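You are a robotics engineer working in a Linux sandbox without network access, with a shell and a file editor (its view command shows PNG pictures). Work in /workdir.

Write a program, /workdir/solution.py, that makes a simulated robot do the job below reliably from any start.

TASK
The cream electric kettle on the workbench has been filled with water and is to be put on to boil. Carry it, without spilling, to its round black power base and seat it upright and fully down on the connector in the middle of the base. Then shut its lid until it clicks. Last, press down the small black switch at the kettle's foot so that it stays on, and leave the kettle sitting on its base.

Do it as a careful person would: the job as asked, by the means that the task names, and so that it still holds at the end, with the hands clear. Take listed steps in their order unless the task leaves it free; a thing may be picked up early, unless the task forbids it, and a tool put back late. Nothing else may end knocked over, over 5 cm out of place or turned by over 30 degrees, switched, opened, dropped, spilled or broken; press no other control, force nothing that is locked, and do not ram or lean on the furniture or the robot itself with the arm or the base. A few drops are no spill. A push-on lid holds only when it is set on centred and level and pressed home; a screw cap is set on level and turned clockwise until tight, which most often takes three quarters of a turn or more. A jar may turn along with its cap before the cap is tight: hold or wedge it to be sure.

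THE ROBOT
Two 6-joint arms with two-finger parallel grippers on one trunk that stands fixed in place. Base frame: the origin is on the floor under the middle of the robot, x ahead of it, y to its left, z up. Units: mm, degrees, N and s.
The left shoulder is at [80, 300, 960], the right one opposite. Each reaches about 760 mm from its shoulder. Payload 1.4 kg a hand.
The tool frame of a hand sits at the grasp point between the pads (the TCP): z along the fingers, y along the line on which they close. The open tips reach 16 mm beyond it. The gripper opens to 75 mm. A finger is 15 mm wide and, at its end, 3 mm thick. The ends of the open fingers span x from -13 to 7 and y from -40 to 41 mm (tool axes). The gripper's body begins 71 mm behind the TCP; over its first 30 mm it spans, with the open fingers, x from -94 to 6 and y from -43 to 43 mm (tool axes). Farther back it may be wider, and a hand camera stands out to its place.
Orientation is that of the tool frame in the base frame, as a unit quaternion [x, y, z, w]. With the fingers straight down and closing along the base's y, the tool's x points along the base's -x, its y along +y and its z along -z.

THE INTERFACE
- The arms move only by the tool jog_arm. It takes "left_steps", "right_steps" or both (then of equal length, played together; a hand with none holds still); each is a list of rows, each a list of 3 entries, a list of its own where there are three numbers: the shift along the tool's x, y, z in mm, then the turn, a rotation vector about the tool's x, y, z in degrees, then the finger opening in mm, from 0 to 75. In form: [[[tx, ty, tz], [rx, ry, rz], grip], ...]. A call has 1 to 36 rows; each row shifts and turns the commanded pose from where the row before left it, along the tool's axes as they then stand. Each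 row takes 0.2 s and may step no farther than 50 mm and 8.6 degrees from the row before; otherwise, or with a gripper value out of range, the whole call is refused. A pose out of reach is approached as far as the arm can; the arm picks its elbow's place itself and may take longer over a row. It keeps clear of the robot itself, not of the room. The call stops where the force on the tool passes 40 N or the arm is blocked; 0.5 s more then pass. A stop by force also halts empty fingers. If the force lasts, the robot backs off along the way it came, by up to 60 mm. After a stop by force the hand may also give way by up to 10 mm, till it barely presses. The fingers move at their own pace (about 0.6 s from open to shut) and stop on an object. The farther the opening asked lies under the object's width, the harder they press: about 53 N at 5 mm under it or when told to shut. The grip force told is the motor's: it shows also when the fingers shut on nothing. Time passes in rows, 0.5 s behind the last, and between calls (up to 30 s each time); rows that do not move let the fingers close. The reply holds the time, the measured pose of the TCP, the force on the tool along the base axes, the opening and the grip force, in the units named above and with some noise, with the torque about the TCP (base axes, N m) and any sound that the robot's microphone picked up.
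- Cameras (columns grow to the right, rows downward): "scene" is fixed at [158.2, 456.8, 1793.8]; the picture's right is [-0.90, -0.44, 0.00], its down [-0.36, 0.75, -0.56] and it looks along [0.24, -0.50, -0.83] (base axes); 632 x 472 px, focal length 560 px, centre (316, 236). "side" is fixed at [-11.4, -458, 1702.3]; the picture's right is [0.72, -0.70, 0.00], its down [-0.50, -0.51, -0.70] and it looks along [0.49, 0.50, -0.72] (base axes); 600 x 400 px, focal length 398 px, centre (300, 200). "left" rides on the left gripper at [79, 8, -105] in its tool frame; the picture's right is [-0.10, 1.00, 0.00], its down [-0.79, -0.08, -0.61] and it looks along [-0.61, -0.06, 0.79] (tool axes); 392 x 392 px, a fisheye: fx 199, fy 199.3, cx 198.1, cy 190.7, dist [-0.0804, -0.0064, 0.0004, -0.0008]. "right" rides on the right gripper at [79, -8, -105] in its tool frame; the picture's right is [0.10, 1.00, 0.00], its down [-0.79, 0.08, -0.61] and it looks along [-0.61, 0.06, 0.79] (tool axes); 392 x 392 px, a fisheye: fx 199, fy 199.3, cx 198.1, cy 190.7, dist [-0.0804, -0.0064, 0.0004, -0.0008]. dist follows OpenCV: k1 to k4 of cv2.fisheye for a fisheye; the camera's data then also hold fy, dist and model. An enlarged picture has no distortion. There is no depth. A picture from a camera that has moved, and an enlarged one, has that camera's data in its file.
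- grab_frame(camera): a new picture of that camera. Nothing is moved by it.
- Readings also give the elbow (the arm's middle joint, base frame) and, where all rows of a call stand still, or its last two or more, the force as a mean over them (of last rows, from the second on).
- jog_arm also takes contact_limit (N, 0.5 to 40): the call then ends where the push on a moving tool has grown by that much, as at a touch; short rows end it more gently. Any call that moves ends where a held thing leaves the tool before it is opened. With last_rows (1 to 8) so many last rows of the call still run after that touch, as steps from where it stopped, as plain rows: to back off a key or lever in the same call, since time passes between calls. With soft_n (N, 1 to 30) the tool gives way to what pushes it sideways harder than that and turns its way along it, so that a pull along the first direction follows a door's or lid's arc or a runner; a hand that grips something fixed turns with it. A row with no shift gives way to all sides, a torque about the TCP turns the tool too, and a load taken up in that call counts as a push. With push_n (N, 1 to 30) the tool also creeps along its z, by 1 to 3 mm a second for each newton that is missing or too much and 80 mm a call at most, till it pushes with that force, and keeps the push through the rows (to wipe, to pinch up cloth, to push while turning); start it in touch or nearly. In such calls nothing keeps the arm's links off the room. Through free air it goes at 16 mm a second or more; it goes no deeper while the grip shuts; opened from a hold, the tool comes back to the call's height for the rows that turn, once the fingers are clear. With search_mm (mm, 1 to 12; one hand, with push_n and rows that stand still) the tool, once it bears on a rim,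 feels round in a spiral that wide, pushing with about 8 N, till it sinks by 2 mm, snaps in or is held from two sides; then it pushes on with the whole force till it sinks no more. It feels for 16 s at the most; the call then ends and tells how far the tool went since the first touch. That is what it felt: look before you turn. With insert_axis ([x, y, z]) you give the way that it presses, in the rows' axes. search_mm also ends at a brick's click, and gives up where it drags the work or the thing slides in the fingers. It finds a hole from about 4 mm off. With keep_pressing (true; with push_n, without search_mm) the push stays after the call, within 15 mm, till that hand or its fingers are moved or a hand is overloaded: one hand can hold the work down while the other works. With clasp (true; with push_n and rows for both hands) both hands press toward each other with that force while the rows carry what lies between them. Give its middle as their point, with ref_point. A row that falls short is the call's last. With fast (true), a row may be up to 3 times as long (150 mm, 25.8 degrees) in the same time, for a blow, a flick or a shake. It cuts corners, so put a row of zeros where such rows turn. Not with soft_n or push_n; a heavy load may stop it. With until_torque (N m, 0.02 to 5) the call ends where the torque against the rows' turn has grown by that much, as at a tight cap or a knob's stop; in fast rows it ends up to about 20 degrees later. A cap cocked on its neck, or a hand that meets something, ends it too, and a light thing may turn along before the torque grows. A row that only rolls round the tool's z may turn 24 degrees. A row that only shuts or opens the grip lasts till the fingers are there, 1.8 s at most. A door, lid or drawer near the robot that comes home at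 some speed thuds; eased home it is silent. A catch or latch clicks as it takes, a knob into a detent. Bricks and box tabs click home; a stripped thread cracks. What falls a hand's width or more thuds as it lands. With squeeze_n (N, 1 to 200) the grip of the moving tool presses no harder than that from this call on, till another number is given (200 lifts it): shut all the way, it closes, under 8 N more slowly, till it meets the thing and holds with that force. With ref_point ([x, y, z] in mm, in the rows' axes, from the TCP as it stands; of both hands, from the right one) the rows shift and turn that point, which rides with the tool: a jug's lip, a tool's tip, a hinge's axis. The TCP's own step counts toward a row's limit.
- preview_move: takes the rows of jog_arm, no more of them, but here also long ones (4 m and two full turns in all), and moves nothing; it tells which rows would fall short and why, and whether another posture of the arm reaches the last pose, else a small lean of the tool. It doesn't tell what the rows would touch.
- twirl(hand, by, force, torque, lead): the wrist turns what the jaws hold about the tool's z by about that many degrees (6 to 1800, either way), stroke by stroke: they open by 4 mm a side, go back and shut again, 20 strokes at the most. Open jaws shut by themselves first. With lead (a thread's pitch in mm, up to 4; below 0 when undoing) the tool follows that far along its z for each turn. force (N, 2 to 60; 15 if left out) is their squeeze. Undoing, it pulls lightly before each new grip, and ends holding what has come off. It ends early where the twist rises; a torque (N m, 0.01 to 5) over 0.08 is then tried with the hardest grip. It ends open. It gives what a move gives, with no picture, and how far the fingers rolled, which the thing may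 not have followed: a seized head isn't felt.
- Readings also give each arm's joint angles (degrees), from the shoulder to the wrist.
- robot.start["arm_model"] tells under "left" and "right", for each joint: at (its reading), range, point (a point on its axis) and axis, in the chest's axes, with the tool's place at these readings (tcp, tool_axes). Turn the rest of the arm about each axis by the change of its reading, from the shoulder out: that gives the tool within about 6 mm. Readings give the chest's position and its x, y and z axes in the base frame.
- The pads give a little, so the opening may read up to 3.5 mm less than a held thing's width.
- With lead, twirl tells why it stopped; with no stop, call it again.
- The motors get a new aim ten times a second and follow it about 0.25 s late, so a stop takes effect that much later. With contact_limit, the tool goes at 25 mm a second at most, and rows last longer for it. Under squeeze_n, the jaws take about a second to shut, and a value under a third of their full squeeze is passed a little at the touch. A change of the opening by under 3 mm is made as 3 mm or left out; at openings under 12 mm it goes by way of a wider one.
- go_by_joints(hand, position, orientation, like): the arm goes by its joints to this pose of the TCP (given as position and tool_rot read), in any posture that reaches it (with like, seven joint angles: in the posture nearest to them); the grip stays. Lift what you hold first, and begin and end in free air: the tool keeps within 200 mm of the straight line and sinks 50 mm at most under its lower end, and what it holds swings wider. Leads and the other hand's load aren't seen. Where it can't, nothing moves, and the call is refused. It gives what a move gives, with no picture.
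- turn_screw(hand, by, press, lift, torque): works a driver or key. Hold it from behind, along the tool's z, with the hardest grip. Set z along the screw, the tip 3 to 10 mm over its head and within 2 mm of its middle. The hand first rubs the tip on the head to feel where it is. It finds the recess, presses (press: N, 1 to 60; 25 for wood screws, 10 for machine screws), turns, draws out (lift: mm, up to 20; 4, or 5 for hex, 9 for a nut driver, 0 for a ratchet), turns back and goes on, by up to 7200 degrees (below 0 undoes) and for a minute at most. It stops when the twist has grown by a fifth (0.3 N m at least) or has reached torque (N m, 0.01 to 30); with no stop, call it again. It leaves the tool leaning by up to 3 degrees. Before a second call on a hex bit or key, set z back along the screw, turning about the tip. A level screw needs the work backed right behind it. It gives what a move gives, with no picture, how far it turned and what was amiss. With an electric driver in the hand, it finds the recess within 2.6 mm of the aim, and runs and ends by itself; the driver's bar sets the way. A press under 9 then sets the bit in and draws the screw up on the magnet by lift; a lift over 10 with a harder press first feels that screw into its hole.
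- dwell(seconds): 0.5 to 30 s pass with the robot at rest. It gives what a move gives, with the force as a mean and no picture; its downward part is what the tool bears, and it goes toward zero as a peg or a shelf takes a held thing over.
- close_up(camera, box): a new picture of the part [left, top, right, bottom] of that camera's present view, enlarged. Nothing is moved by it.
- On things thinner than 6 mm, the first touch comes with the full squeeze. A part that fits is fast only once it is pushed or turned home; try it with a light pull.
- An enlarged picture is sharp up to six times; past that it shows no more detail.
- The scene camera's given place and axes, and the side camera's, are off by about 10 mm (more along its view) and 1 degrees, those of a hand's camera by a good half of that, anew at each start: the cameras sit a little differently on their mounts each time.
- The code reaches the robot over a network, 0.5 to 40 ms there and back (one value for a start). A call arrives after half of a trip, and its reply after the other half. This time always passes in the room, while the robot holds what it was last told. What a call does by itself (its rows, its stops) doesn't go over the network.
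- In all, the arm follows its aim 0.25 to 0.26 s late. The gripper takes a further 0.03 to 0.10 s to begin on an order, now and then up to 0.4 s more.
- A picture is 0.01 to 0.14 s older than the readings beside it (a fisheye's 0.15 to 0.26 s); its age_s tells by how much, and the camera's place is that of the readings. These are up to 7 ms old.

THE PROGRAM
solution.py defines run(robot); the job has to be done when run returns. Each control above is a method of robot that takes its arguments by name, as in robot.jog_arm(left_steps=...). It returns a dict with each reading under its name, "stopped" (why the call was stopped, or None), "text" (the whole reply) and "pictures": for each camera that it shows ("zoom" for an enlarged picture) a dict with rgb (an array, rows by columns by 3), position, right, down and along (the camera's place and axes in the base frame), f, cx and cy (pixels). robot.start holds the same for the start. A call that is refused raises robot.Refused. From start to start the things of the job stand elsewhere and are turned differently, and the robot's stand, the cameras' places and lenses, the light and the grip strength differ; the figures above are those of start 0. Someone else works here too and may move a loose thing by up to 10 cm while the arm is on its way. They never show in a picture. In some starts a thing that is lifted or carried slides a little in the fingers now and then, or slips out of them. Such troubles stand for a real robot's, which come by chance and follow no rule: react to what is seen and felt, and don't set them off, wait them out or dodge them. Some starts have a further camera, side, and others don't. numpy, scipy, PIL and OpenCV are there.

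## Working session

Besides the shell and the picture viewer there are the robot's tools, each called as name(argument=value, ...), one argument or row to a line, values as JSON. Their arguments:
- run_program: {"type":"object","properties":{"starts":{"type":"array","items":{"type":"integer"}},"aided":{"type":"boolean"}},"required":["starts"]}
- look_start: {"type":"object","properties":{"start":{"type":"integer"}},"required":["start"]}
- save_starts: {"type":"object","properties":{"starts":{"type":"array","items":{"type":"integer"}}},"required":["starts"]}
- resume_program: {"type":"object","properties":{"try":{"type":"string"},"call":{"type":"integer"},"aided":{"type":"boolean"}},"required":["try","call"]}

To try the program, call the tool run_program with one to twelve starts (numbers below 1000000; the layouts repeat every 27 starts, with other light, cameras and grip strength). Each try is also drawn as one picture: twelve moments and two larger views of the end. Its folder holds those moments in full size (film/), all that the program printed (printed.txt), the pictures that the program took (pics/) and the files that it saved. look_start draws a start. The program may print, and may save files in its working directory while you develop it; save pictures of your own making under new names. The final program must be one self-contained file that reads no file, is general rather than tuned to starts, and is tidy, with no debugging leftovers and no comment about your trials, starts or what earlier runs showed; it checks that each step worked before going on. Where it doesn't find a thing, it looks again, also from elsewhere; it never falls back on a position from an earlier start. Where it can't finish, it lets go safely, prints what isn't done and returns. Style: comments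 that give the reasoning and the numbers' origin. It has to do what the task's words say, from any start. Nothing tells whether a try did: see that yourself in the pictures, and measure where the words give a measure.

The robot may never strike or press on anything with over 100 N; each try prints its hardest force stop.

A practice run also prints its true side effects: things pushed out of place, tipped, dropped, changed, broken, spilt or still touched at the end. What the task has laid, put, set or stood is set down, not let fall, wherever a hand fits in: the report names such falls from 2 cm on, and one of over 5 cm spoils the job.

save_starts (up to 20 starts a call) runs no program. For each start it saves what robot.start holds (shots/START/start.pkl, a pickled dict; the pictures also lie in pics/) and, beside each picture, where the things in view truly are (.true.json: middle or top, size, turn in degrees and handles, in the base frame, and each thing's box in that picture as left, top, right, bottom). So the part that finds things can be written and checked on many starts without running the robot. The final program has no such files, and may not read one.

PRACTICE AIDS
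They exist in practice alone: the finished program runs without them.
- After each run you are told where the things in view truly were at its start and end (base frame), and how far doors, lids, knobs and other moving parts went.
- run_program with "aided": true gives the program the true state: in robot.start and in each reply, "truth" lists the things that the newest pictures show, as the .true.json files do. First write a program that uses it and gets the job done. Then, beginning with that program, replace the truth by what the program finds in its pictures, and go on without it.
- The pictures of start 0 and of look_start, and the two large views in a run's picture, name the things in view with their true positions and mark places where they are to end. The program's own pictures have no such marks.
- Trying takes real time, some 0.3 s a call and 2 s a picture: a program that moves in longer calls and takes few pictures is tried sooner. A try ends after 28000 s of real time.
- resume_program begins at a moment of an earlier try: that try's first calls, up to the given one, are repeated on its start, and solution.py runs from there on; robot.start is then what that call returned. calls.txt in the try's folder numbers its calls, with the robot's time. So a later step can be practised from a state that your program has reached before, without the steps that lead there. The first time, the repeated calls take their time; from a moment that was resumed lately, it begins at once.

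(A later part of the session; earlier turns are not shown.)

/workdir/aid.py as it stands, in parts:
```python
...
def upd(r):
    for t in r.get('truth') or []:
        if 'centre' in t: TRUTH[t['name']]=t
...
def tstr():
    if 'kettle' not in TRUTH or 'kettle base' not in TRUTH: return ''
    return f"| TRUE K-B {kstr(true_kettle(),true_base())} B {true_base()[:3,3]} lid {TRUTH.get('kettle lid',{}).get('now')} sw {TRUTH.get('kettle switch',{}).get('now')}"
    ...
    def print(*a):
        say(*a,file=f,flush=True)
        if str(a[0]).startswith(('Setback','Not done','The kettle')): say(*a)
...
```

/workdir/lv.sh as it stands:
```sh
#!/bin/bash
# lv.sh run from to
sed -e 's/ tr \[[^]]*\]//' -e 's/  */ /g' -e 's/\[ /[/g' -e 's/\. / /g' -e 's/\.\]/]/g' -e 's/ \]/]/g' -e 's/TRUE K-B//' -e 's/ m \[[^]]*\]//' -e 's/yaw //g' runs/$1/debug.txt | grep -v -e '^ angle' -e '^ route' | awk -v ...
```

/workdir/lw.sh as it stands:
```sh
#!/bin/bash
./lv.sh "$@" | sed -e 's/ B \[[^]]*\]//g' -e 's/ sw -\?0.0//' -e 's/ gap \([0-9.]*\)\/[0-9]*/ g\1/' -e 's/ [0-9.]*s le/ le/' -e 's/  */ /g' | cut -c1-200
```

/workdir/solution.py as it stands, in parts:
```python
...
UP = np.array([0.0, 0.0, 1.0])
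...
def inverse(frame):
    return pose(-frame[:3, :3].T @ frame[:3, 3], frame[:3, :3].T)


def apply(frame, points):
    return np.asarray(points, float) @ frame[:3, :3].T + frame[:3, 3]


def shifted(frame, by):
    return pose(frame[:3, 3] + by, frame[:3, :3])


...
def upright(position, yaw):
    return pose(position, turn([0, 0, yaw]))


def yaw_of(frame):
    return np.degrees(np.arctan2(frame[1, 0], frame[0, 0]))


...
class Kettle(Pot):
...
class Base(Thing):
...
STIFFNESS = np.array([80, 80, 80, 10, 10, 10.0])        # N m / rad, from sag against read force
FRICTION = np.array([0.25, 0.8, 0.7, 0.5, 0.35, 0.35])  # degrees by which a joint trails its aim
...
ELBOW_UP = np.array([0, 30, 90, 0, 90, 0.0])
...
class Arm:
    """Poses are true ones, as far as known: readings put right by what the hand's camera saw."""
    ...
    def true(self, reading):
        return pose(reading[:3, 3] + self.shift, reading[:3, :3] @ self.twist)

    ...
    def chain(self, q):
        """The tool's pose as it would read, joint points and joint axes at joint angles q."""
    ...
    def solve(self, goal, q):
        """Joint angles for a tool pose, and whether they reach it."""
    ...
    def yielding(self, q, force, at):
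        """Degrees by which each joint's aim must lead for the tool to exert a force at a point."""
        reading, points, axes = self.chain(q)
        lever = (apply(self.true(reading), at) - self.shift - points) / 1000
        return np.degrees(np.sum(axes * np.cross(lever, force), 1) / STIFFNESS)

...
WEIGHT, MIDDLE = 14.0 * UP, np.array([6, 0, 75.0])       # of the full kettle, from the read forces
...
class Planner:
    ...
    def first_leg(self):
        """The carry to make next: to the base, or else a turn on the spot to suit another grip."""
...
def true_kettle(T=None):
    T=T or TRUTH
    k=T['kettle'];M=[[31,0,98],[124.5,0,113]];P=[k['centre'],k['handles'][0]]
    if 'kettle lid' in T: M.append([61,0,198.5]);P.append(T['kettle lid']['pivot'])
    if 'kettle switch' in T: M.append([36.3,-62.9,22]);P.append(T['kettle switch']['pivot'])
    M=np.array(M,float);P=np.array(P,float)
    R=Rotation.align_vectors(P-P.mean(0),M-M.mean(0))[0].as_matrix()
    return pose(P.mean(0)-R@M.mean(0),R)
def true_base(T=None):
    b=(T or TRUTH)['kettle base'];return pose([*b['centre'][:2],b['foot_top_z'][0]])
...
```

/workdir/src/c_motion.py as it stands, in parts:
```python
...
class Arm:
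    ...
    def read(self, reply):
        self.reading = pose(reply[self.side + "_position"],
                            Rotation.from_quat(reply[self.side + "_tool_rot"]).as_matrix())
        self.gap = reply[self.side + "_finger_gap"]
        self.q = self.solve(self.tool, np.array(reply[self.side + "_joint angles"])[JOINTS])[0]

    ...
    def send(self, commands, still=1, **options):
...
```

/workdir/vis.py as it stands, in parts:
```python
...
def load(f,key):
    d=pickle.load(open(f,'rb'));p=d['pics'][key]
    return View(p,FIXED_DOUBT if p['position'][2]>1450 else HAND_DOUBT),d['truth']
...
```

```bash
cd /workdir && ./lw.sh 022_start7 | sed -n '/FAULT NOW/,$p' | head -32; python3 - <<'E'
import pickle
s=pickle.load(open('shots/7/start.pkl','rb'))
m=s['arm_model']['left'];print(m['range']);print(m['at']);print(m['point']);print(m['axis'])
E
```

```text
37 FAULT NOW
38 60.8 r p [577 -54 1053] e [5.9 49.8 52.6] [-0.2 -16.6 1.5] W 14 F -10.0 g41.5 | [-16.8 83.7 29.7] 127 ax [2.6 -9.4] lid 2.9
39 63.3 r p [576 -105 1157] e [4.5 -1.3 156.2] [-0.5 -37.4 -0.2] W 14 F -1.7 g0.0 | [-35 89.9 21.2] 125 ax [-6.5 15.4] lid 2.9
40 Setback: the kettle has slipped out of the fingers
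41 66.3 r p [577 -106 1049] e [6.1 -2 48.2] [0.9 -8.9 -0.2] W 0 F 6.5 g0.0 | [-34.1 89.6 21.6] 125 ax [-6.2 15.7] lid 2.9
42 67.8 r p [578 -110 1028] e [7.1 -6 27.7] [0.3 -5.4 -1] W 0 F 1.7 g52.4 | [-36.1 89.3 21.5] 124 ax [-6.1 15.7] lid 2.9
43 70.4 r p [546 -163 1027] e [-0.6 0.1 -2] [-0.3 0.1 0.2] W 0 F -0.9 g52.4 | [-36.1 89.3 21.5] 124 ax [-6.1 15.7] lid 2.9
44 73.2 l p [331 280 1180] e [1.3 0.4 -0.4] [0 0.4 -0.1] W 0 F -3.6 g75.1 | [-36.1 89.3 21.5] 124 ax [-6.1 15.7] lid 2.9
45 77.8 r p [328 -279 1185] e [-1.5 0.8 5] [-0.2 -0.7 0.1] W 0 F -1.5 g52.4 | [-36.1 89.3 21.5] 124 ax [-6.1 15.7] lid 2.9
46 L12 le:-/- ri:-/.41 sc:-/.36 K-B [49.1 -2.7 272.2] 144 ax [-34.8 0.5] r [-16 -2 12] [1.3 -1.9 -2.8] | [-36.1 89.3 21.5] 124 ax [-6.1 15.7] lid 2.9
47 search [(2.0, [642.0, -80.0]), (0.6, [658.0, -120.0])]
48 L13 le:.60 ri:- sc:.58 K-B [-34.8 90.2 19.3] 123 ax [-6.2 14.9] r [-16 -2 12] [1.3 -1.9 -2.8] | [-36.1 89.3 21.5] 124 ax [-6.1 15.7] lid 2.9
49 PLAN takes [-1 9.9 -1 35.8] puts [[-1.0, -175.0], [-1.0, -175.0], [-1.0, -175.0], [15.0, 150.0]] -> 15.4 right 150
50 92.8 l p [389 107 1111] e [-0.3 -0.1 1.2] [0.1 -0.4 -0.1] W 0 F 1.6 g75.1 | [-36.1 89.3 21.5] 124 ax [-6.1 15.7] lid 2.9
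51 97.2 r p [425 -1 1037] e [-1.7 1.1 -3.7] [-0 0.4 0.1] W 0 F 2.8 g52.4 | [-36.1 89.3 21.5] 124 ax [-6.1 15.7] lid 2.9
52 L14 le:.60 ri:.55 sc:.58 K-B [-35.1 90.2 19.3] 123 ax [-6.2 14.9] r [-14 -1 12] [0.3 -2.2 -1.1] | [-36.1 89.3 21.5] 124 ax [-6.1 15.7] lid 2.9
53 100.4 r p [504 10 983] e [-0.1 -2.4 -0.5] [0 0.3 -0.2] W 0 F 1.1 g52.4 | [-36.1 89.3 21.5] 124 ax [-6.1 15.7] lid 2.9
54 L15 le:.61 ri:.57 sc:.58 K-B [-34.2 89.9 19.3] 123 ax [-6.3 15] r [-15 -0 13] [-0.2 -2.3 -0.9] | [-36.1 89.3 21.5] 124 ax [-6.1 15.7] lid 2.9
55 102.8 r p [519 19 972] e [1.3 -1.6 0.3] [-0 -0.1 -0] W 0 F 1.0 g52.4 | [-36.1 89.3 21.5] 124 ax [-6.1 15.7] lid 2.9
56 L16 le:.62 ri:.57 sc:.57 K-B [-34.1 89.7 19.3] 124 ax [-6.3 15] r [-15 -0 13] [-0.2 -2.2 -0.8] | [-36.1 89.3 21.5] 124 ax [-6.1 15.7] lid 2.9
57 104.8 r p [526 24 971] e [0.6 -1.7 -0.6] [-0.4 -0.2 -0.1] W 0 F 1.4 g52.4 | [-36.1 89.3 21.5] 124 ax [-6.1 15.7] lid 2.9
58 106.7 r p [562 47 968] e [0.6 -0.3 -0.4] [-0.1 -0.2 0.1] W 0 F 1.4 g52.4 | [-36.1 89.3 21.5] 124 ax [-6.1 15.7] lid 2.9
59 L17 le:.60 ri:.58 sc:.54 K-B [-34.1 89.6 19.3] 124 ax [-6.3 15] r [-16 0 13] [0 -2.2 -0.8] | [-36.1 89.3 21.5] 124 ax [-6.1 15.7] lid 2.9
60 108.8 r p [569 52 967] e [-0.6 -0.3 -0.4] [0 -0.2 -0.2] W 0 F 0.8 g52.4 | [-36.1 89.3 21.5] 124 ax [-6.1 15.7] lid 2.9
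61 L18 le:.60 ri:.59 sc:.53 K-B [-34 89.4 19.4] 124 ax [-6.3 15] r [-16 0 13] [0.2 -2.4 -0.6] | [-36.1 89.3 21.5] 124 ax [-6.1 15.7] lid 2.9
62 110.5 r p [568 53 968] e [-0.3 0.8 0.7] [0 -0.1 -0] W 0 F 0.4 g52.4 | [-36.1 89.3 21.5] 124 ax [-6.1 15.7] lid 2.9
63 111.9 r p [569 52 967] e [0.4 -0.6 -0] [1.3 0.8 -0.6] W 0 F -0.3 g23.5 | [-36.8 89.6 21] 123 ax [-5.8 15.5] lid 2.9
64 L19 le:.57/- ri:.56/- sc:.55/.46 K-B [-35.7 90.2 19.5] 123 ax [-5.9 15.1] r [-15 -1 13] [0.3 -2.3 -0.4] | [-36.8 89.6 21] 123 ax [-5.8 15.5] lid 2.9
65 115.5 r p [572 49 973] e [1.9 -1.5 6.2] [-0 -1.2 -0.5] W 14 F -16.0 g23.5 | [-37.8 90.6 21] 123 ax [-5.8 15.5] lid 2.9
66 118.7 r p [581 20 1019] e [0.9 -0.6 -0.9] [-0.6 -0.4 -0] W 14 F -18.3 g23.5 | [-38.8 92.2 27.8] 124 ax [0.6 1.3] lid 2.9
67 L20 le:.48/- ri:.55/- sc:.55/.47 K-B [-39.4 92.1 27.3] 124 ax [1.2 1.6] r [-18 4 5] [-0.6 -0.5 -1.3] | [-38.8 92.2 27.8] 124 ax [0.6 1.3] lid 2.9
68 121.7 r p [575 -39 1024] e [-0.4 -0.6 4.9] [0 -0.8 -0.1] W 14 F -14.8 g23.5 | [-22.3 41.1 39.3] 135 ax [0 0.2] lid 2.9
[[-148.0, 173.0], [-88.0, 118.0], [0.0, 0.0], [2.0, 175.0], [-88.0, 88.0], [2.0, 178.0], [-118.0, 118.0]]
[-0.35, 26.7, 0.0, 93.29, 59.97, 90.46, -0.35]
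[[60.0, 300.0, -40.9], [80.0, 300.1, 0.0], [80.0, 300.1, 0.0], [198.6, 300.8, 235.8], [440.8, 302.3, 165.3], [480.4, 302.6, 91.4], [440.9, 302.6, 56.0]]
[[0.0, 0.0, -1.0], [-0.0061, 1.0, 0.0], [0.0, 0.0, 0.0], [-0.0061, 1.0, 0.0], [-0.0061, 1.0, 0.0], [1.0, 0.0061, 0.0007], [-0.0006, -0.0079, 1.0]]
```

```bash
cd /workdir && cat runs/023*/debug.txt | cut -c1-520 | head -40; ./lw.sh 022_start7 68 84
```

```text
  . 2.0 r p [ 373. -298.  995.] e [-0.7 -0.3  0.7] [ 0.  -0.   0.1] W 0 F -1.8 tr [ 0.  -0.7 -0.7  0.4 -0.   0.1] gap 75.1/0 | TRUE K-B [-47.4 226.8   0.5] yaw 176 ax [-0.2  0.3] B [ 676. -177.  859.] lid 81.9 sw -0.0
  . 5.3 r p [ 331. -280. 1184.] e [ 0.7 -0.1  3.7] [-0.2 -0.9 -0. ] W 0 F -0.2 tr [-0.3 -0.4 -0.4 -0.1 -0.4 -0.4] gap 75.1/0 | TRUE K-B [-47.4 226.8   0.5] yaw 176 ax [-0.2  0.3] B [ 676. -177.  859.] lid 81.9 sw -0.0
q0 [-10.  -18.8  82.8  70.7  59.6 -27.4]
elbow 50 every row is in reach
pitch+ 60 right hand would fall short: row 16 (row 16: joint 4 at its end (1 is at the shoulder); short by 9.0 mm and 2.0 degrees; no clear posture reaches the last pose from here; it does with the tool turned by [11.0, -9.0, -5.0] degrees about the base axes)
pitch- -60 right hand would fall short: row 16 (row 16: joint 4 at its end (1 is at the shoulder); short by 5.0 mm and 2.0 degrees; no clear posture reaches the last pose from here; it does with the tool turned by [-1.0, 11.0, -11.0] degrees about the base axes)
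yaw- 30 every row is in reach
yaw+ 150 right hand would fall short: row 16 (row 16: joint 5 at its end (1 is at the shoulder); short by 5.0 mm and 2.0 degrees; no clear posture reaches the last pose from here; it does with the tool turned by [13.0, 2.0, 6.0] degrees about the base axes)
that pose [  6.5  38.7 112.2 -79.   37.9  14.5] True
every row is in reach ['stopped', 'text', 'every row is in reach', 'truth', 'pictures']
  . 8.9 r p [ 583. -214. 1386.] e [ 2.4  1.4 -6. ] [-0.   1.1  0.3] W 0 F -4.4 tr [ 0.2  0.4 -0.3 -0.9  0.5  0.2] gap 75.1/0 | TRUE K-B [-47.4 226.8   0.5] yaw 176 ax [-0.2  0.3] B [ 676. -177.  859.] lid 81.9 sw -0.0
(['right hand out of reach, approached as far as the arm can: row 2 (row 2: the arm is stretched; short by 3.0 mm and 0.0 degrees)', "right joints allow a turn about the tool's z of: [110.0, -110.0]"], None, ['stopped', 'text', 't', 'truth', 'pictures'])
q [ 7.3 31.6 16.  27.6 83.1  0.2] [7.3, 31.2, 0.0, 16.6, 27.3, 83.2, 0.1]
gbj 1.0999999999999996 ([], None, ['stopped', 'text', 't', 'truth', 'pictures']) [ 0.   0.6  0.5 -0.6 -0.2  0.1] [ 5.1  1.7 -7. ]
gbj 0.8000000000000007 ([], None, ['stopped', 'text', 't', 'truth', 'pictures']) [ 0.1  0.6  0.9 -0.4  0.   0.1] [  6.3   1.8 -11.5]
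gbj 0.7999999999999989 ([], None, ['stopped', 'text', 't', 'truth', 'pictures']) [ 0.1 -0.4 -0.3 -0.4  0.1  0.1] [-3.1  0.7  7.6]
  . 15.7 r p [ 329. -281. 1183.] e [-2.  -0.7 -0.9] [-0.1  0.1 -0. ] W 0 F 2.7 tr [-0.  -0.4  0.3  0.3 -0.3 -0.1] gap 75.1/0 | TRUE K-B [-47.4 226.8   0.5] yaw 176 ax [-0.2  0.3] B [ 676. -177.  859.] lid 81.9 sw -0.0
  . 19.1 r p [ 624. -209. 1056.] e [ 0.3  0.9 -2. ] [-0.   0.3  0. ] W 0 F 1.6 tr [ 0.1  0.5  0.5 -0.7  0.3  0.3] gap 75.1/0 | TRUE K-B [-47.4 226.8   0.5] yaw 176 ax [-0.2  0.3] B [ 676. -177.  859.] lid 81.9 sw -0.0
  . 22.4 r p [ 331. -280. 1185.] e [ 0.4 -0.2  1.6] [-0.1 -0.3 -0.5] W 0 F -1.2 tr [-0.3 -0.2 -0.6  0.7 -0.8 -0.6] gap 75.1/0 | TRUE K-B [-47.4 226.8   0.5] yaw 176 ax [-0.2  0.3] B [ 676. -177.  859.] lid 81.9 sw -0.0
  . 26.2 r p [ 567. -294.  932.] e [-0.1 -2.6  1.9] [ 0.2 -0.4 -0.1] W 0 F 2.3 tr [ 0.1  0.8  0.3 -0.4  0.1  0.4] gap 75.1/0 | TRUE K-B [-47.4 226.8   0.5] yaw 176 ax [-0.2  0.3] B [ 676. -177.  859.] lid 81.9 sw -0.0
68 121.7 r p [575 -39 1024] e [-0.4 -0.6 4.9] [0 -0.8 -0.1] W 14 F -14.8 g23.5 | [-22.3 41.1 39.3] 135 ax [0 0.2] lid 2.9
69 L21 le:.54/.58 ri:.56/- sc:.51/.57 K-B [-20.3 39.9 37.9] 134 ax [-0.4 1] r [-18 3 4] [-0.7 -0.2 -1.9] | [-22.3 41.1 39.3] 135 ax [0 0.2] lid 2.9
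70 124.7 r p [567 -78 1023] e [-0.7 0.4 3.7] [0.1 -0.4 0.7] W 14 F -12.8 g23.1 | [-11 19.9 39.4] 146 ax [0.1 -0.2] lid 2.9
71 L22 le:.51/.62 ri:.58/- sc:.49/.63 K-B [-10 18.1 38] 146 ax [-0.4 0.4] r [-18 2 4] [-0.4 -0.3 -2.2] | [-11 19.9 39.4] 146 ax [0.1 -0.2] lid 2.9
72 127.4 r p [573 -105 1020] e [0.6 -0 0.3] [0 0.4 -0.4] W 14 F -12.6 g23.1 | [-1.5 1.1 33.8] 150 ax [1.3 -0.7] lid 2.9
73 L23 le:.48/.62 ri:.56/- sc:.52/.57 K-B [-1 -0.9 30.5] 150 ax [1.1 -0.1] r [-17 2 2] [-0.5 -0.1 -1.8] | [-1.5 1.1 33.8] 150 ax [1.3 -0.7] lid 2.9
74 130.4 r p [572 -102 999] e [-0.5 2 1.5] [0 -0.1 0.4] W 14 F -9.8 g23.1 | [0.3 1.4 16.9] 151 ax [-0.1 -0.4] lid 2.9
75 133.4 r p [570 -103 993] e [-2.7 1.3 -5] [0.5 3.1 0.4] W 0 F 1.1 g22.1 | [-0.3 0.4 16.2] 151 ax [0.1 0.2] lid 2.9
76 L24 le:.56/.57 ri:.56/- sc:.52/.60 K-B [0.8 -0.5 12] 150 ax [-0.3 0.2] r [-17 1 7] [-0.6 -0.8 -2.5] | [-0.3 0.4 16.2] 151 ax [0.1 0.2] lid 2.9
77 135.7 r p [570 -104 997] e [-3.1 1.4 -5.2] [0.5 3.1 0.3] W 0 F -0.5 g52.0 | [-0.3 0.4 16.2] 151 ax [0.1 0.2] lid 2.9 right hand out of reach, approached as far as the arm can: row 1 (row 1: the arm
78 138.2 r p [539 -158 997] e [-0.9 -0.2 -0.4] [0.6 3.6 0.2] W 0 F -1.0 g52.0 | [-0.3 0.4 16.2] 151 ax [0.1 0.2] lid 2.9
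79 L25 le:.60/.56 ri:.50/- sc:.57/.61 K-B [1.1 0.1 11.9] 150 ax [-0.4 0] r [-15 1 7] [-0.6 -0.8 -2.8] | [-0.3 0.4 16.2] 151 ax [0.1 0.2] lid 2.9
80 PRESSER right room gap heading pitch [30.2 18.5 225 25 0]
81 146.1 r p [629 -211 1178] e [-29.8 1.2 39.6] [-0.3 -0.2 0.6] W 0 F 0.0 g0.0 | [-0.3 0.4 16.2] 151 ax [0.1 0.2] lid 2.9 right hand out of reach, approached as far as the arm can: row 29 (row 29: the
82 L26 le:.60/.57 ri:.57/- sc:.60/.65 K-B [1.1 0.6 12.3] 150 ax [-0.2 -0.4] r [-4 6 2] [-0.5 -0.2 -1.8] | [-0.3 0.4 16.2] 151 ax [0.1 0.2] lid 2.9
83 147.7 r p [631 -205 1179] e [-28.6 8.4 77.1] [-0.4 1.2 0.6] W 0 F -1.6 g0.0 | [-0.3 0.4 16.2] 151 ax [0.1 0.2] lid 2.9 right hand out of reach, approached as far as the arm can: row 1 (row 1: the a
84 148.5 r p [631 -204 1177] e [-28.2 9.6 75.1] [-0.4 1.4 0.7] W 0 F -1.1 g0.0 | [-0.3 0.4 16.2] 151 ax [0.1 0.2] lid 2.9 right hand out of reach, approached as far as the arm can: row 1 (row 1: the a
```

```bash
cd /workdir && cat fake.py && cat > t13.py <<'E'
import pickle,json,sys,types,numpy as np
import solution as S
from solution import *
S.DEBUG_PLAN=lambda *a:None
def setup(n):
    st=pickle.load(open(f'shots/{n}/start.pkl','rb'))
    import glob
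    T={}
    for f in glob.glob(f'shots/{n}/pics/*.true.json'):
        j=json.load(open(f))
        for t in (j if isinstance(j,list) else j.get('things',j)):
            if 'centre' in t: T[t['name']]=t
    robot=types.SimpleNamespace(start=st)
    arms=Arm(robot,'left'),Arm(robot,'right')
    w=types.SimpleNamespace(kettle=Kettle(true_kettle(T)),base=Base(true_base(T)))
    w.kettle.frame=upright(w.kettle.frame[:3,3],yaw_of(w.kettle.frame))
    return arms,w,Planner(arms,w)
def apparent(arm,q,tau):
    r,p,a=arm.chain(q);J=np.vstack([np.cross(a,(r[:3,3]-p)/1000).T,a.T]);return np.linalg.solve(J.T,tau)[:3]
if __name__=='__main__':
  for n in range(27):
    arms,w,P=setup(n);out=f'{n:2d} B {w.base.frame[:2,3].round()}'
    for lim in (2,20):
        for a in arms:a.limits[0,2]=lim
        leg=P.first_leg();a=leg.arm
        res=[]
        for fr in (w.kettle.frame,leg.end):
            q=a.solve(shifted(fr@leg.grasp,20*UP),ELBOW_UP)[0]
            at=apply(inverse(leg.grasp),MIDDLE)
            F=max(np.linalg.norm(apparent(a,q,np.radians(a.yielding(q,WEIGHT,at)+np.array(s)*FRICTION*1.5)*STIFFNESS)) for s in product((-1,1),repeat=6))
            res.append(f'el {q[2]:.0f} F {F:.0f}')
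        out+=f" | {a.side[0]} {'A' if leg.grasp[1,2]>0 else 'B'} {leg.to_base} yaw {yaw_of(w.kettle.frame):.0f}>{yaw_of(leg.end):.0f} {res}"
    print(out)
E
python3 t13.py
```

```text
"""Dry run for crashes: replays saved pictures, the arm goes where it is told."""
import sys,pickle,numpy as np,os
from scipy.spatial.transform import Rotation
G={};exec(open('/workdir/solution.py').read(),G);os.makedirs('/tmp/fk',exist_ok=True);os.chdir('/tmp/fk')
class R:
    class Refused(Exception): pass
    def __init__(s,i):
        s.start=pickle.load(open(f'/workdir/shots/{i}/start.pkl','rb'));s.now=dict(s.start);s.now['text']=''
    def jog_arm(s,**k):
        for side in ('left','right'):
            for t,r,g in k.get(side+'_steps',[]):
                M=Rotation.from_quat(s.now[side+'_tool_rot']);s.now[side+'_position']=np.array(s.now[side+'_position'])+M.apply(t);s.now[side+'_tool_rot']=(M*Rotation.from_rotvec(r,degrees=True)).as_quat();s.now[side+'_finger_gap']=g
        return dict(s.now)
    def grab_frame(s,camera): return dict(s.now)
    def close_up(s,camera,box): return dict(s.now,pictures=dict(zoom=s.start['pictures'][camera]))
G['run'](R(int(sys.argv[1])))
 0 B [ 588. -180.] | l A True yaw -84>-175 ['el 96 F 21', 'el 76 F 24'] | l A True yaw -84>-175 ['el 96 F 21', 'el 76 F 24']
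 1 B [ 597. -229.] | r B True yaw 178>150 ['el 106 F 20', 'el 127 F 21'] | r B True yaw 178>150 ['el 106 F 20', 'el 127 F 21']
 2 B [ 655. -137.] | l A True yaw -94>-175 ['el 85 F 22', 'el 64 F 27'] | l A True yaw -94>-175 ['el 85 F 22', 'el 64 F 27']
 3 B [ 678. -136.] | l A True yaw -98>-175 ['el 104 F 21', 'el 53 F 32'] | l A True yaw -98>-175 ['el 104 F 21', 'el 53 F 32']
 4 B [673. -84.] | l A True yaw -85>-175 ['el 95 F 20', 'el 67 F 26'] | l A True yaw -85>-175 ['el 95 F 20', 'el 67 F 26']
 5 B [610. -71.] | r B True yaw -177>150 ['el 98 F 20', 'el 114 F 21'] | r B True yaw -177>150 ['el 98 F 20', 'el 114 F 21']
 6 B [ 634. -167.] | r B True yaw 177>150 ['el 93 F 21', 'el 115 F 21'] | r B True yaw 177>150 ['el 93 F 21', 'el 115 F 21']
 7 B [ 676. -177.] | r B True yaw 176>150 ['el 91 F 21', 'el 104 F 20'] | r B True yaw 176>150 ['el 91 F 21', 'el 104 F 20']
 8 B [ 623. -227.] | l A True yaw -95>-175 ['el 80 F 22', 'el 45 F 38'] | l A False yaw -95>180 ['el 80 F 22', 'el 109 F 21']
 9 B [ 586. -195.] | l A True yaw -93>-175 ['el 89 F 21', 'el 71 F 25'] | l A True yaw -93>-175 ['el 89 F 21', 'el 71 F 25']
10 B [ 686. -153.] | r B True yaw 176>150 ['el 79 F 23', 'el 100 F 20'] | r B True yaw 176>150 ['el 79 F 23', 'el 100 F 20']
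11 B [ 596. -199.] | l A True yaw -90>-175 ['el 89 F 21', 'el 68 F 25'] | l A True yaw -90>-175 ['el 89 F 21', 'el 68 F 25']
12 B [ 591. -224.] | r A False yaw -30>-90 ['el 104 F 20', 'el 133 F 22'] | r A False yaw -30>-90 ['el 104 F 20', 'el 133 F 22']
13 B [ 585. -199.] | r B True yaw -177>150 ['el 116 F 21', 'el 129 F 22'] | r B True yaw -177>150 ['el 116 F 21', 'el 129 F 22']
14 B [613. -96.] | r B True yaw 179>150 ['el 116 F 21', 'el 117 F 21'] | r B True yaw 179>150 ['el 116 F 21', 'el 117 F 21']
15 B [ 606. -155.] | l A True yaw -89>-175 ['el 85 F 21', 'el 76 F 23'] | l A True yaw -89>-175 ['el 85 F 21', 'el 76 F 23']
16 B [647. -75.] | l A True yaw -159>-175 ['el 116 F 21', 'el 79 F 23'] | l A True yaw -159>-175 ['el 116 F 21', 'el 79 F 23']
17 B [ 613. -220.] | l A True yaw -91>-175 ['el 86 F 21', 'el 53 F 32'] | l A True yaw -91>-175 ['el 86 F 21', 'el 53 F 32']
18 B [ 500. -245.] | l A True yaw -143>-175 ['el 133 F 22', 'el 82 F 22'] | l A True yaw -143>-175 ['el 133 F 22', 'el 82 F 22']
19 B [ 613. -172.] | l A True yaw -87>-175 ['el 89 F 21', 'el 69 F 25'] | l A True yaw -87>-175 ['el 89 F 21', 'el 69 F 25']
20 B [ 592. -146.] | l A True yaw -151>-175 ['el 128 F 21', 'el 84 F 22'] | l A True yaw -151>-175 ['el 128 F 21', 'el 84 F 22']
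21 B [ 618. -158.] | l A True yaw -90>-175 ['el 96 F 20', 'el 71 F 25'] | l A True yaw -90>-175 ['el 96 F 20', 'el 71 F 25']
22 B [ 624. -186.] | l A True yaw -89>-175 ['el 85 F 21', 'el 61 F 28'] | l A True yaw -89>-175 ['el 85 F 21', 'el 61 F 28']
23 B [ 613. -208.] | l A True yaw -87>-175 ['el 88 F 21', 'el 57 F 30'] | l A True yaw -87>-175 ['el 88 F 21', 'el 57 F 30']
24 B [ 650. -151.] | l A True yaw -97>-175 ['el 92 F 21', 'el 62 F 28'] | l A True yaw -97>-175 ['el 92 F 21', 'el 62 F 28']
25 B [ 607. -225.] | l A True yaw -86>-175 ['el 84 F 22', 'el 53 F 32'] | l A True yaw -86>-175 ['el 84 F 22', 'el 53 F 32']
26 B [ 529. -186.] | l A True yaw -170>-175 ['el 128 F 21', 'el 91 F 21'] | l A True yaw -170>-175 ['el 128 F 21', 'el 91 F 21']
```

```bash
cd /workdir && cat > exp2.py <<'E'
def DEBUG_FAULT(job):
    for arm in job.arms:
        def wrap(arm=arm,send=arm.send):
            def new(commands,still=1,**o):
                send(commands,still,**o)
                if job.plan is None: return
                g=arm.command;before=arm.reading;t=NOW[0]
                try:
                    r=arm.robot.go_by_joints(hand=arm.side,position=g[:3,3].tolist(),orientation=Rotation.from_matrix(g[:3,:3]).as_quat().tolist(),like=np.insert(arm.q,2,0).tolist())
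                    arm.read(r);upd(r);arm.heard+=r['text']
                    print('GBJ',round(r['t']-t,1),arm.reading[:3,3]-before[:3,3],r['stopped'],r[arm.side+'_contact_force'],tstr()[:50],[l for l in r['text'].splitlines() if not l.startswith(('t:','left','right','chest'))])
                except arm.robot.Refused as e: print('GBJ REFUSED',e)
            return new
        arm.send=wrap()
E
./build.sh src/a_head.py src/b_shapes.py src/b_vision.py src/c_motion.py src/d_eyes.py src/e_plan.py src/f_job.py aid.py exp2.py
```

```text
(no output)
```

run_program(
  starts=[22],
  aided=true,
)

```text
start 22: the program ran to its end; ended at 178 s after 176 calls; force stops 0; side effects: none; picture: runs/024_start22/film.png
truly, at the start (base frame, mm): kettle middle [559.0, 36.0, 960.0], turned -89.0 degrees; kettle base top [624.0, -186.0, 879.0], turned 93.0 degrees; kettle lid middle [560.0, 14.0, 1119.0], turned to 81.9 degrees (shut 0.0, open 82.0); kettle switch middle [463.0, 10.0, 885.0], turned to -0.0 degrees (shut 0.0, open 14.0); plastic sheet middle [496.0, 279.0, 864.0], turned -87.0 degrees; blister mould middle [489.0, 423.0, 866.0], turned -87.0 degrees; vacuum former power switch middle [640.0, 376.0, 904.0], turned to -12.0 degrees (shut -12.0, open 12.0); kettle base middle [624.0, -186.0, 874.0], turned -87.0 degrees; scenery drawer middle [583.0, 203.0, 727.0], slid to 0.0 (shut 0.0, open 330.0); radio volume knob middle [555.0, -511.0, 918.0], turned to 0.0 degrees (shut 0.0, open 270.0); radio middle [604.0, -457.0, 959.0], turned -87.0 degrees; tea drawer middle [610.0, -327.0, 727.0], slid to 0.0 (shut 0.0, open 330.0); radio tuning knob middle [557.0, -558.0, 918.0], turned to 0.0 degrees (shut 0.0, open 270.0); filament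 spool middle [491.0, 589.0, 895.0], turned 123.0 degrees; vacuum former middle [756.0, 291.0, 909.0], turned -87.0 degrees; battery charger volts knob middle [753.0, -367.0, 941.0], turned to 0.0 degrees (shut 0.0, open 270.0)
truly, at the end (base frame, mm): kettle middle [593.0, -188.0, 976.0], turned -175.0 degrees; kettle base top [624.0, -186.0, 879.0], turned 93.0 degrees; kettle lid middle [621.0, -186.0, 1077.0], turned to -0.0 degrees (shut 0.0, open 82.0); kettle switch middle [561.0, -95.0, 891.0], turned to 14.0 degrees (shut 0.0, open 14.0); plastic sheet middle [496.0, 279.0, 864.0], turned -87.0 degrees; blister mould middle [489.0, 423.0, 866.0], turned -87.0 degrees; radio middle [604.0, -457.0, 959.0], turned -87.0 degrees; radio volume knob middle [555.0, -511.0, 918.0], turned to 0.0 degrees (shut 0.0, open 270.0); vacuum former vacuum key middle [647.0, 226.0, 904.0], slid to -0.0 (shut 0.0, open 3.0); vacuum former power switch middle [640.0, 376.0, 904.0], turned to -12.0 degrees (shut -12.0, open 12.0); kettle base middle [624.0, -186.0, 874.0], turned -87.0 degrees
truly, parts that move: kettle lid turns from 0 (shut) to 82 (open) degrees: 81.9 at the start, -0 to 81.9 on the way, -0 at the end; kettle switch turns from 0 (shut) to 14 (open) degrees: -0 at the start, -0 to 14 on the way, 14 at the end; vacuum former power switch turns from -12 (shut) to 12 (open) degrees: -12 at the start, -12 to -12 on the way, -12 at the end; scenery drawer slides from 0 (shut) to 330 (open) mm: 0 at the start, 0 to 0 on the way, 0 at the end; radio volume knob turns from 0 (shut) to 270 (open) degrees: 0 at the start, 0 to 0 on the way, 0 at the end; tea drawer slides from 0 (shut) to 330 (open) mm: 0 at the start, 0 to 0 on the way, 0 at the end; radio tuning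 knob turns from 0 (shut) to 270 (open) degrees: 0 at the start, 0 to 0 on the way, 0 at the end; battery charger volts knob turns from 0 (shut) to 270 (open) degrees: 0 at the start, 0 to 0 on the way, 0 at the end
The kettle sits on its base, shut and switched on.
```

```bash
cd /workdir && ./lw.sh 024_start22 | grep -v '^[0-9]* L[0-9]' | cut -c1-150 | head -70
```

```text
1 2.0 l p [376 299 996] e [-0.1 -0.2 0.9] [-0 -0.2 -0.1] W 0 F -2.6 g75.1 | [-64.9 252.8 -0.4] -89 ax [0 0.1] lid 81.9
2 5.3 l p [329 280 1184] e [-0.6 0.5 4.5] [0.2 -1.4 -0] W 0 F 0.6 g75.1 | [-64.9 252.8 -0.4] -89 ax [0 0.1] lid 81.9
3 mount left 0.71 [80 6.3 -102.2]
4 7.3 r p [376 -303 996] e [0 -0.1 2.3] [0 -0.1 0] W 0 F -1.8 g75.1 | [-64.9 252.8 -0.4] -89 ax [0 0.1] lid 81.9
5 10.7 r p [329 -280 1183] e [-0.8 -0.3 3.1] [-0.3 -1 -0.3] W 0 F -2.2 g75.1 | [-64.9 252.8 -0.4] -89 ax [0 0.1] lid 81.9
6 mount right 0.68 [74.2 -13.3 -103.1]
7 search [(12.0, [538.0, 72.0]), (12.1, [554.0, 64.0]), (12.0, [546.0, 40.0])]
8 search [(9.7, [618.0, -200.0]), (9.3, [610.0, -184.0]), (7.7, [594.0, -192.0]), (9.7, [626.0, -192.0]), (9.1, [610.0, -160.0])]
10 PLAN takes [28.7 -1 27.8 -1] puts [[36.0, -175.0], [-1.0, -175.0], [-1.0, -175.0], [17.0, 150.0]] -> 28.7 left A [627 -188 878] -175
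11 20.8 r p [349 -307 1108] e [-1.9 -1.7 -4.8] [0.1 1.3 -0.3] W 0 F 3.2 g75.1 | [-64.9 252.8 -0.4] -89 ax [0 0.1] lid 81.9
12 GBJ 0.8 [-0.1 0.5 -0.5] None [0.7, -0.5, 2.7] | [-64.9 252.8 -0.4] -89 ax [0 0.1 []
13 27.8 l p [428 -91 1046] e [-1.4 1.3 -6.9] [0.8 0.6 0.1] W 0 F 2.8 g52.0 | [-64.9 252.8 -0.4] -89 ax [0 0.1] lid 81.9
14 GBJ 0.7 [-0.1 -0.1 0.1] None [-0.6, 0.1, 1.6] | [-64.9 252.8 -0.4] -89 ax [0 0.1 []
16 31.2 l p [501 -60 989] e [0.3 -0.1 1.2] [-0 -0.2 -0.2] W 0 F 1.4 g52.0 | [-64.9 252.8 -0.4] -89 ax [0 0.1] lid 81.9
17 GBJ 0.7 [0.2 0.2 0.1] None [-0.7, -0.4, 1.3] | [-64.9 252.8 -0.4] -89 ax [0 0.1 []
19 34.1 l p [515 -60 978] e [-0.8 -0.6 0.8] [0.1 0 0.1] W 0 F 0.8 g52.0 | [-64.9 252.8 -0.4] -89 ax [0 0.1] lid 81.9
20 GBJ 0.7 [0.2 -0.4 -1.2] None [0.3, 0.0, 1.2] | [-64.9 252.8 -0.4] -89 ax [0 0.1 []
22 36.8 l p [526 -59 976] e [0.2 0.9 -0.1] [-0 0.1 0.2] W 0 F 1.4 g52.0 | [-64.9 252.8 -0.4] -89 ax [0 0.1] lid 81.9
23 GBJ 0.7 [0 0.1 0] None [-4.1, 4.6, 0.5] | [-64.9 252.8 -0.4] -89 ax [0 0.1 []
24 39.5 l p [568 -59 973] e [0 -1.2 -0.3] [-0.4 -0.1 0.1] W 0 F 0.4 g52.0 | [-64.9 252.8 -0.4] -89 ax [0 0.1] lid 81.9
25 GBJ 0.7 [0 0.1 0] None [-4.4, 3.9, -0.5] | [-64.9 252.8 -0.4] -89 ax [0 0.1 []
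27 42.2 l p [577 -58 974] e [-1 0.2 0.9] [-0.1 -0 -0.2] W 0 F -0.3 g52.0 | [-64.9 252.8 -0.4] -89 ax [0 0.1] lid 81.9
28 GBJ 0.7 [0 0 0.1] None [-4.7, 4.0, 0.6] | [-64.9 252.8 -0.4] -89 ax [0 0.1 []
30 44.7 l p [576 -59 974] e [-0.5 -0.6 1] [-0.1 -0.1 0.1] W 0 F 0.1 g52.0 | [-64.9 252.8 -0.4] -89 ax [0 0.1] lid 81.9
31 GBJ 0.8 [0 0 0] None [-0.5, -0.1, 0.6] | [-64.9 252.8 -0.4] -89 ax [0 0.1 []
32 46.8 l p [576 -58 974] e [-0.6 -0.2 1] [-0.2 0 0.3] W 0 F 0.4 g20.7 | [-65.1 253.2 -0.3] -89 ax [-0 -0.1] lid 81.9
33 GBJ 0.7 [0 0 0] None [0.5, -0.1, -0.8] | [-65.1 253.2 -0.3] -89 ax [-0 -0 []
35 51.3 l p [577 -57 978] e [-0.2 0.7 3.4] [0.2 -0.4 0.3] W 14 F -13.2 g20.7 | [-65.2 253.8 0.2] -88 ax [-0.1 -0.2] lid 81.9
36 GBJ 0.7 [0.9 0.8 0] None [0.3, 0.4, -12.5] | [-65.2 253.8 0.2] -88 ax [-0.1 -0 []
37 54.2 l p [578 -56 1008] e [0.9 1.7 -1.3] [0.9 0.1 0.2] W 14 F -17.8 g20.7 | [-65.5 255.3 31.4] -89 ax [0.5 -1.2] lid 81.9
38 GBJ 0.7 [-0.2 -0.6 0.9] None [-0.5, 0.6, -17.4] | [-64.7 255.2 32.4] -89 ax [0.3 -1 []
40 58.5 l p [542 -85 1010] e [-0.6 -0.2 0.7] [0.1 -0.3 0.1] W 14 F -15.0 g20.7 | [-58.7 221.7 35.3] -110 ax [0.3 -0.4] lid 81.9
41 GBJ 0.8 [0.1 0.5 0.7] None [5.7, -5.8, -14.7] | [-57.5 221.9 36] -110 ax [0.1 - []
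43 62.9 l p [514 -107 1010] e [1.1 -0.2 0.8] [-0.2 -0.2 -0.1] W 14 F -13.9 g20.7 | [-46.7 185.1 34.1] -130 ax [0 -0.4] lid 81.9
44 GBJ 0.7 [0 0 0] None [5.6, -5.5, -13.9] | [-46.7 185.1 34.1] -130 ax [0 - []
46 67.3 l p [494 -123 1014] e [0.5 -0.6 5.4] [-0.6 -0.9 0.1] W 14 F -14.3 g20.7 | [-33.7 138.3 39.2] -150 ax [-0.5 0.4] lid 81.9
47 GBJ 0.7 [0 0 0] None [-7.4, 5.2, -13.5] | [-33.7 138.3 39.2] -150 ax [-0.5 []
49 71.3 l p [492 -144 1010] e [0.7 -0.1 1.6] [-0.4 -0.3 0.2] W 14 F -13.8 g20.7 | [-20.8 92.8 35.1] -164 ax [-0.2 -0.2] lid 81.9
50 GBJ 0.7 [0.5 -0.2 -0.3] None [-8.1, 5.4, -12.8] | [-20.8 91.7 34.6] -164 ax [-0.2 - []
52 75.0 l p [497 -174 1010] e [-0.6 -0.7 0.7] [0.2 -0.2 -0.3] W 14 F -13.3 g20.7 | [-8.2 47.3 34.4] -173 ax [-0.1 -0.8] lid 81.9
53 GBJ 0.7 [-0.2 0 0.3] None [-5.9, 4.8, -14.0] | [-8.2 47 34.1] -173 ax [-0 -0.6 []
55 78.9 l p [505 -213 1009] e [-1.2 -0 0.6] [0.2 -0.2 0.2] W 14 F -14.3 g20.7 | [0.4 0.7 34.6] -175 ax [-0.7 -0.8] lid 81.9
56 GBJ 0.7 [0.3 0.3 0] None [-8.8, 7.8, -14.4] | [0.4 0.7 34.6] -175 ax [-0.7 -0.8 []
58 81.8 l p [504 -212 1003] e [-0.4 0.1 -0.1] [0.1 0.1 -0] W 14 F -10.9 g20.7 | [-0.9 1.6 29.3] -175 ax [-0.5 -0.8] lid 81.9
59 GBJ 0.7 [0.1 0 -0.1] None [-2.8, 2.4, -12.1] | [-0.9 1.6 29.3] -175 ax [-0.5 -0.8 []
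61 85.4 l p [505 -213 989] e [0.4 -0.1 2.4] [-0.1 -0.3 0.1] W 14 F -9.6 g20.7 | [0.2 0.3 16.9] -175 ax [-0.8 -0.5] lid 81.8
62 GBJ 0.8 [0 0 0.1] None [1.8, -0.6, -10.3] | [0.2 0.3 16.9] -175 ax [-0.8 -0.5 []
63 89.1 l p [503 -211 983] e [-1.1 1.3 -4.3] [0.8 1.6 0.1] W 0 F -1.0 g20.7 | [-0.2 0.2 15.7] -175 ax [-0 0.1] lid 81.8
64 GBJ 0.8 [-0.1 -0.1 0.2] None [2.3, -1.8, 2.4] | [-0.2 0.2 15.7] -175 ax [-0 0.1 []
66 92.5 l p [505 -211 989] e [-1 1.6 -4.5] [0.8 1.7 0.1] W 0 F 0.6 g51.7 | [-0.2 0.2 15.7] -175 ax [-0 0.1] lid 81.8
67 GBJ 0.7 [0.5 -0.8 2.8] None [-1.1, 1.2, -0.3] | [-0.2 0.2 15.7] -175 ax [-0 0.1 []
68 95.8 l p [500 -151 993] e [0.3 -0.5 -4] [0.3 0.5 -0] W 0 F -0.9 g51.7 | [-0.2 0.2 15.7] -175 ax [-0 0.1] lid 81.8
69 GBJ 0.7 [-0.6 0.5 -0.3] None [5.1, -4.2, -0.3] | [-0.2 0.2 15.7] -175 ax [-0 0.1 []
71 PRESSER right room gap heading pitch [26.9 16.9 165 25 0]
72 103.2 l p [327 281 1177] e [-3.1 0.6 -2.9] [0.2 0.2 -0.1] W 0 F -5.2 g51.7 | [-0.2 0.2 15.7] -175 ax [-0 0.1] lid 81.8
73 GBJ 0.7 [-0.4 0.2 0] None [1.6, -1.8, -0.4] | [-0.2 0.2 15.7] -175 ax [-0 0.1 []
74 107.3 r p [512 -161 1174] e [2.2 3.8 0.3] [0.5 -0.6 0.2] W 0 F 4.2 g0.0 | [-0.2 0.2 15.7] -175 ax [-0 0.1] lid 81.8
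75 GBJ 0.7 [0.5 -0.3 -0.2] None [-5.7, -3.4, -5.3] | [-0.2 0.2 15.7] -175 ax [-0 0.1 []
77 110.7 r p [545 -165 1165] e [-2.3 -1.3 -1.9] [-0.5 0.7 0.2] W 0 F -3.1 g0.0 | [-0.2 0.2 15.7] -175 ax [-0 0.1] lid 81.8
78 GBJ 0.8 [0 0 0] None [-3.6, -1.0, -2.5] | [-0.2 0.2 15.7] -175 ax [-0 0.1 []
79 116.8 r p [629 -154 1104] e [-0.8 2.3 -5.6] [-0.2 0.7 0.3] W 0 F 2.5 g0.0 | [-0.2 0.2 15.7] -175 ax [-0 0.1] lid 2.9
80 GBJ 0.8 [0 0 0] None [-3.0, 0.4, 0.7] | [-0.2 0.2 15.7] -175 ax [-0 0.1 []
82 119.6 r p [632 -158 1100] e [1.2 -0.2 -6.7] [-0.3 0.8 0] W 0 F 0.0 g0.0 | [-0.2 0.2 15.7] -175 ax [-0 0.1] lid 2.9
83 GBJ 0.8 [-0.1 0 0.1] None [2.8, 1.5, 0.5] | [-0.2 0.2 15.7] -175 ax [-0 0.1 []
84 121.4 r p [630 -156 1106] e [-0.2 1.1 0.1] [-0.2 -0.2 -0.1] W 0 F 4.5 g0.0 | [-0.2 0.2 15.7] -175 ax [-0 0.1] lid 2.9
85 GBJ 0.7 [0.2 -0.3 0.1] None [5.7, 2.1, 1.6] | [-0.2 0.2 15.7] -175 ax [-0 0.1 []
86 123.5 r p [634 -154 1091] e [0.9 3 -1.1] [0.1 -0.3 0.3] W -3 F 5.4 g0.0 | [-0.2 0.2 15.7] -175 ax [-0 0.1] lid 2.5
87 GBJ 0.7 [0.7 -0.6 -0.7] None [-2.9, -0.4, 0.9] | [-0.2 0.2 15.7] -175 ax [-0 0.1 []
88 125.6 r p [634 -154 1090] e [1.3 2.8 -2.2] [0.3 -0.2 0.5] W -5 F 5.5 g0.0 | [-0.2 0.2 15.7] -175 ax [-0 0.1] lid 2.3
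89 GBJ 0.7 [0 0 0] None [1.0, 0.2, 5.1] | [-0.2 0.2 15.7] -175 ax [-0 0.1 []
```

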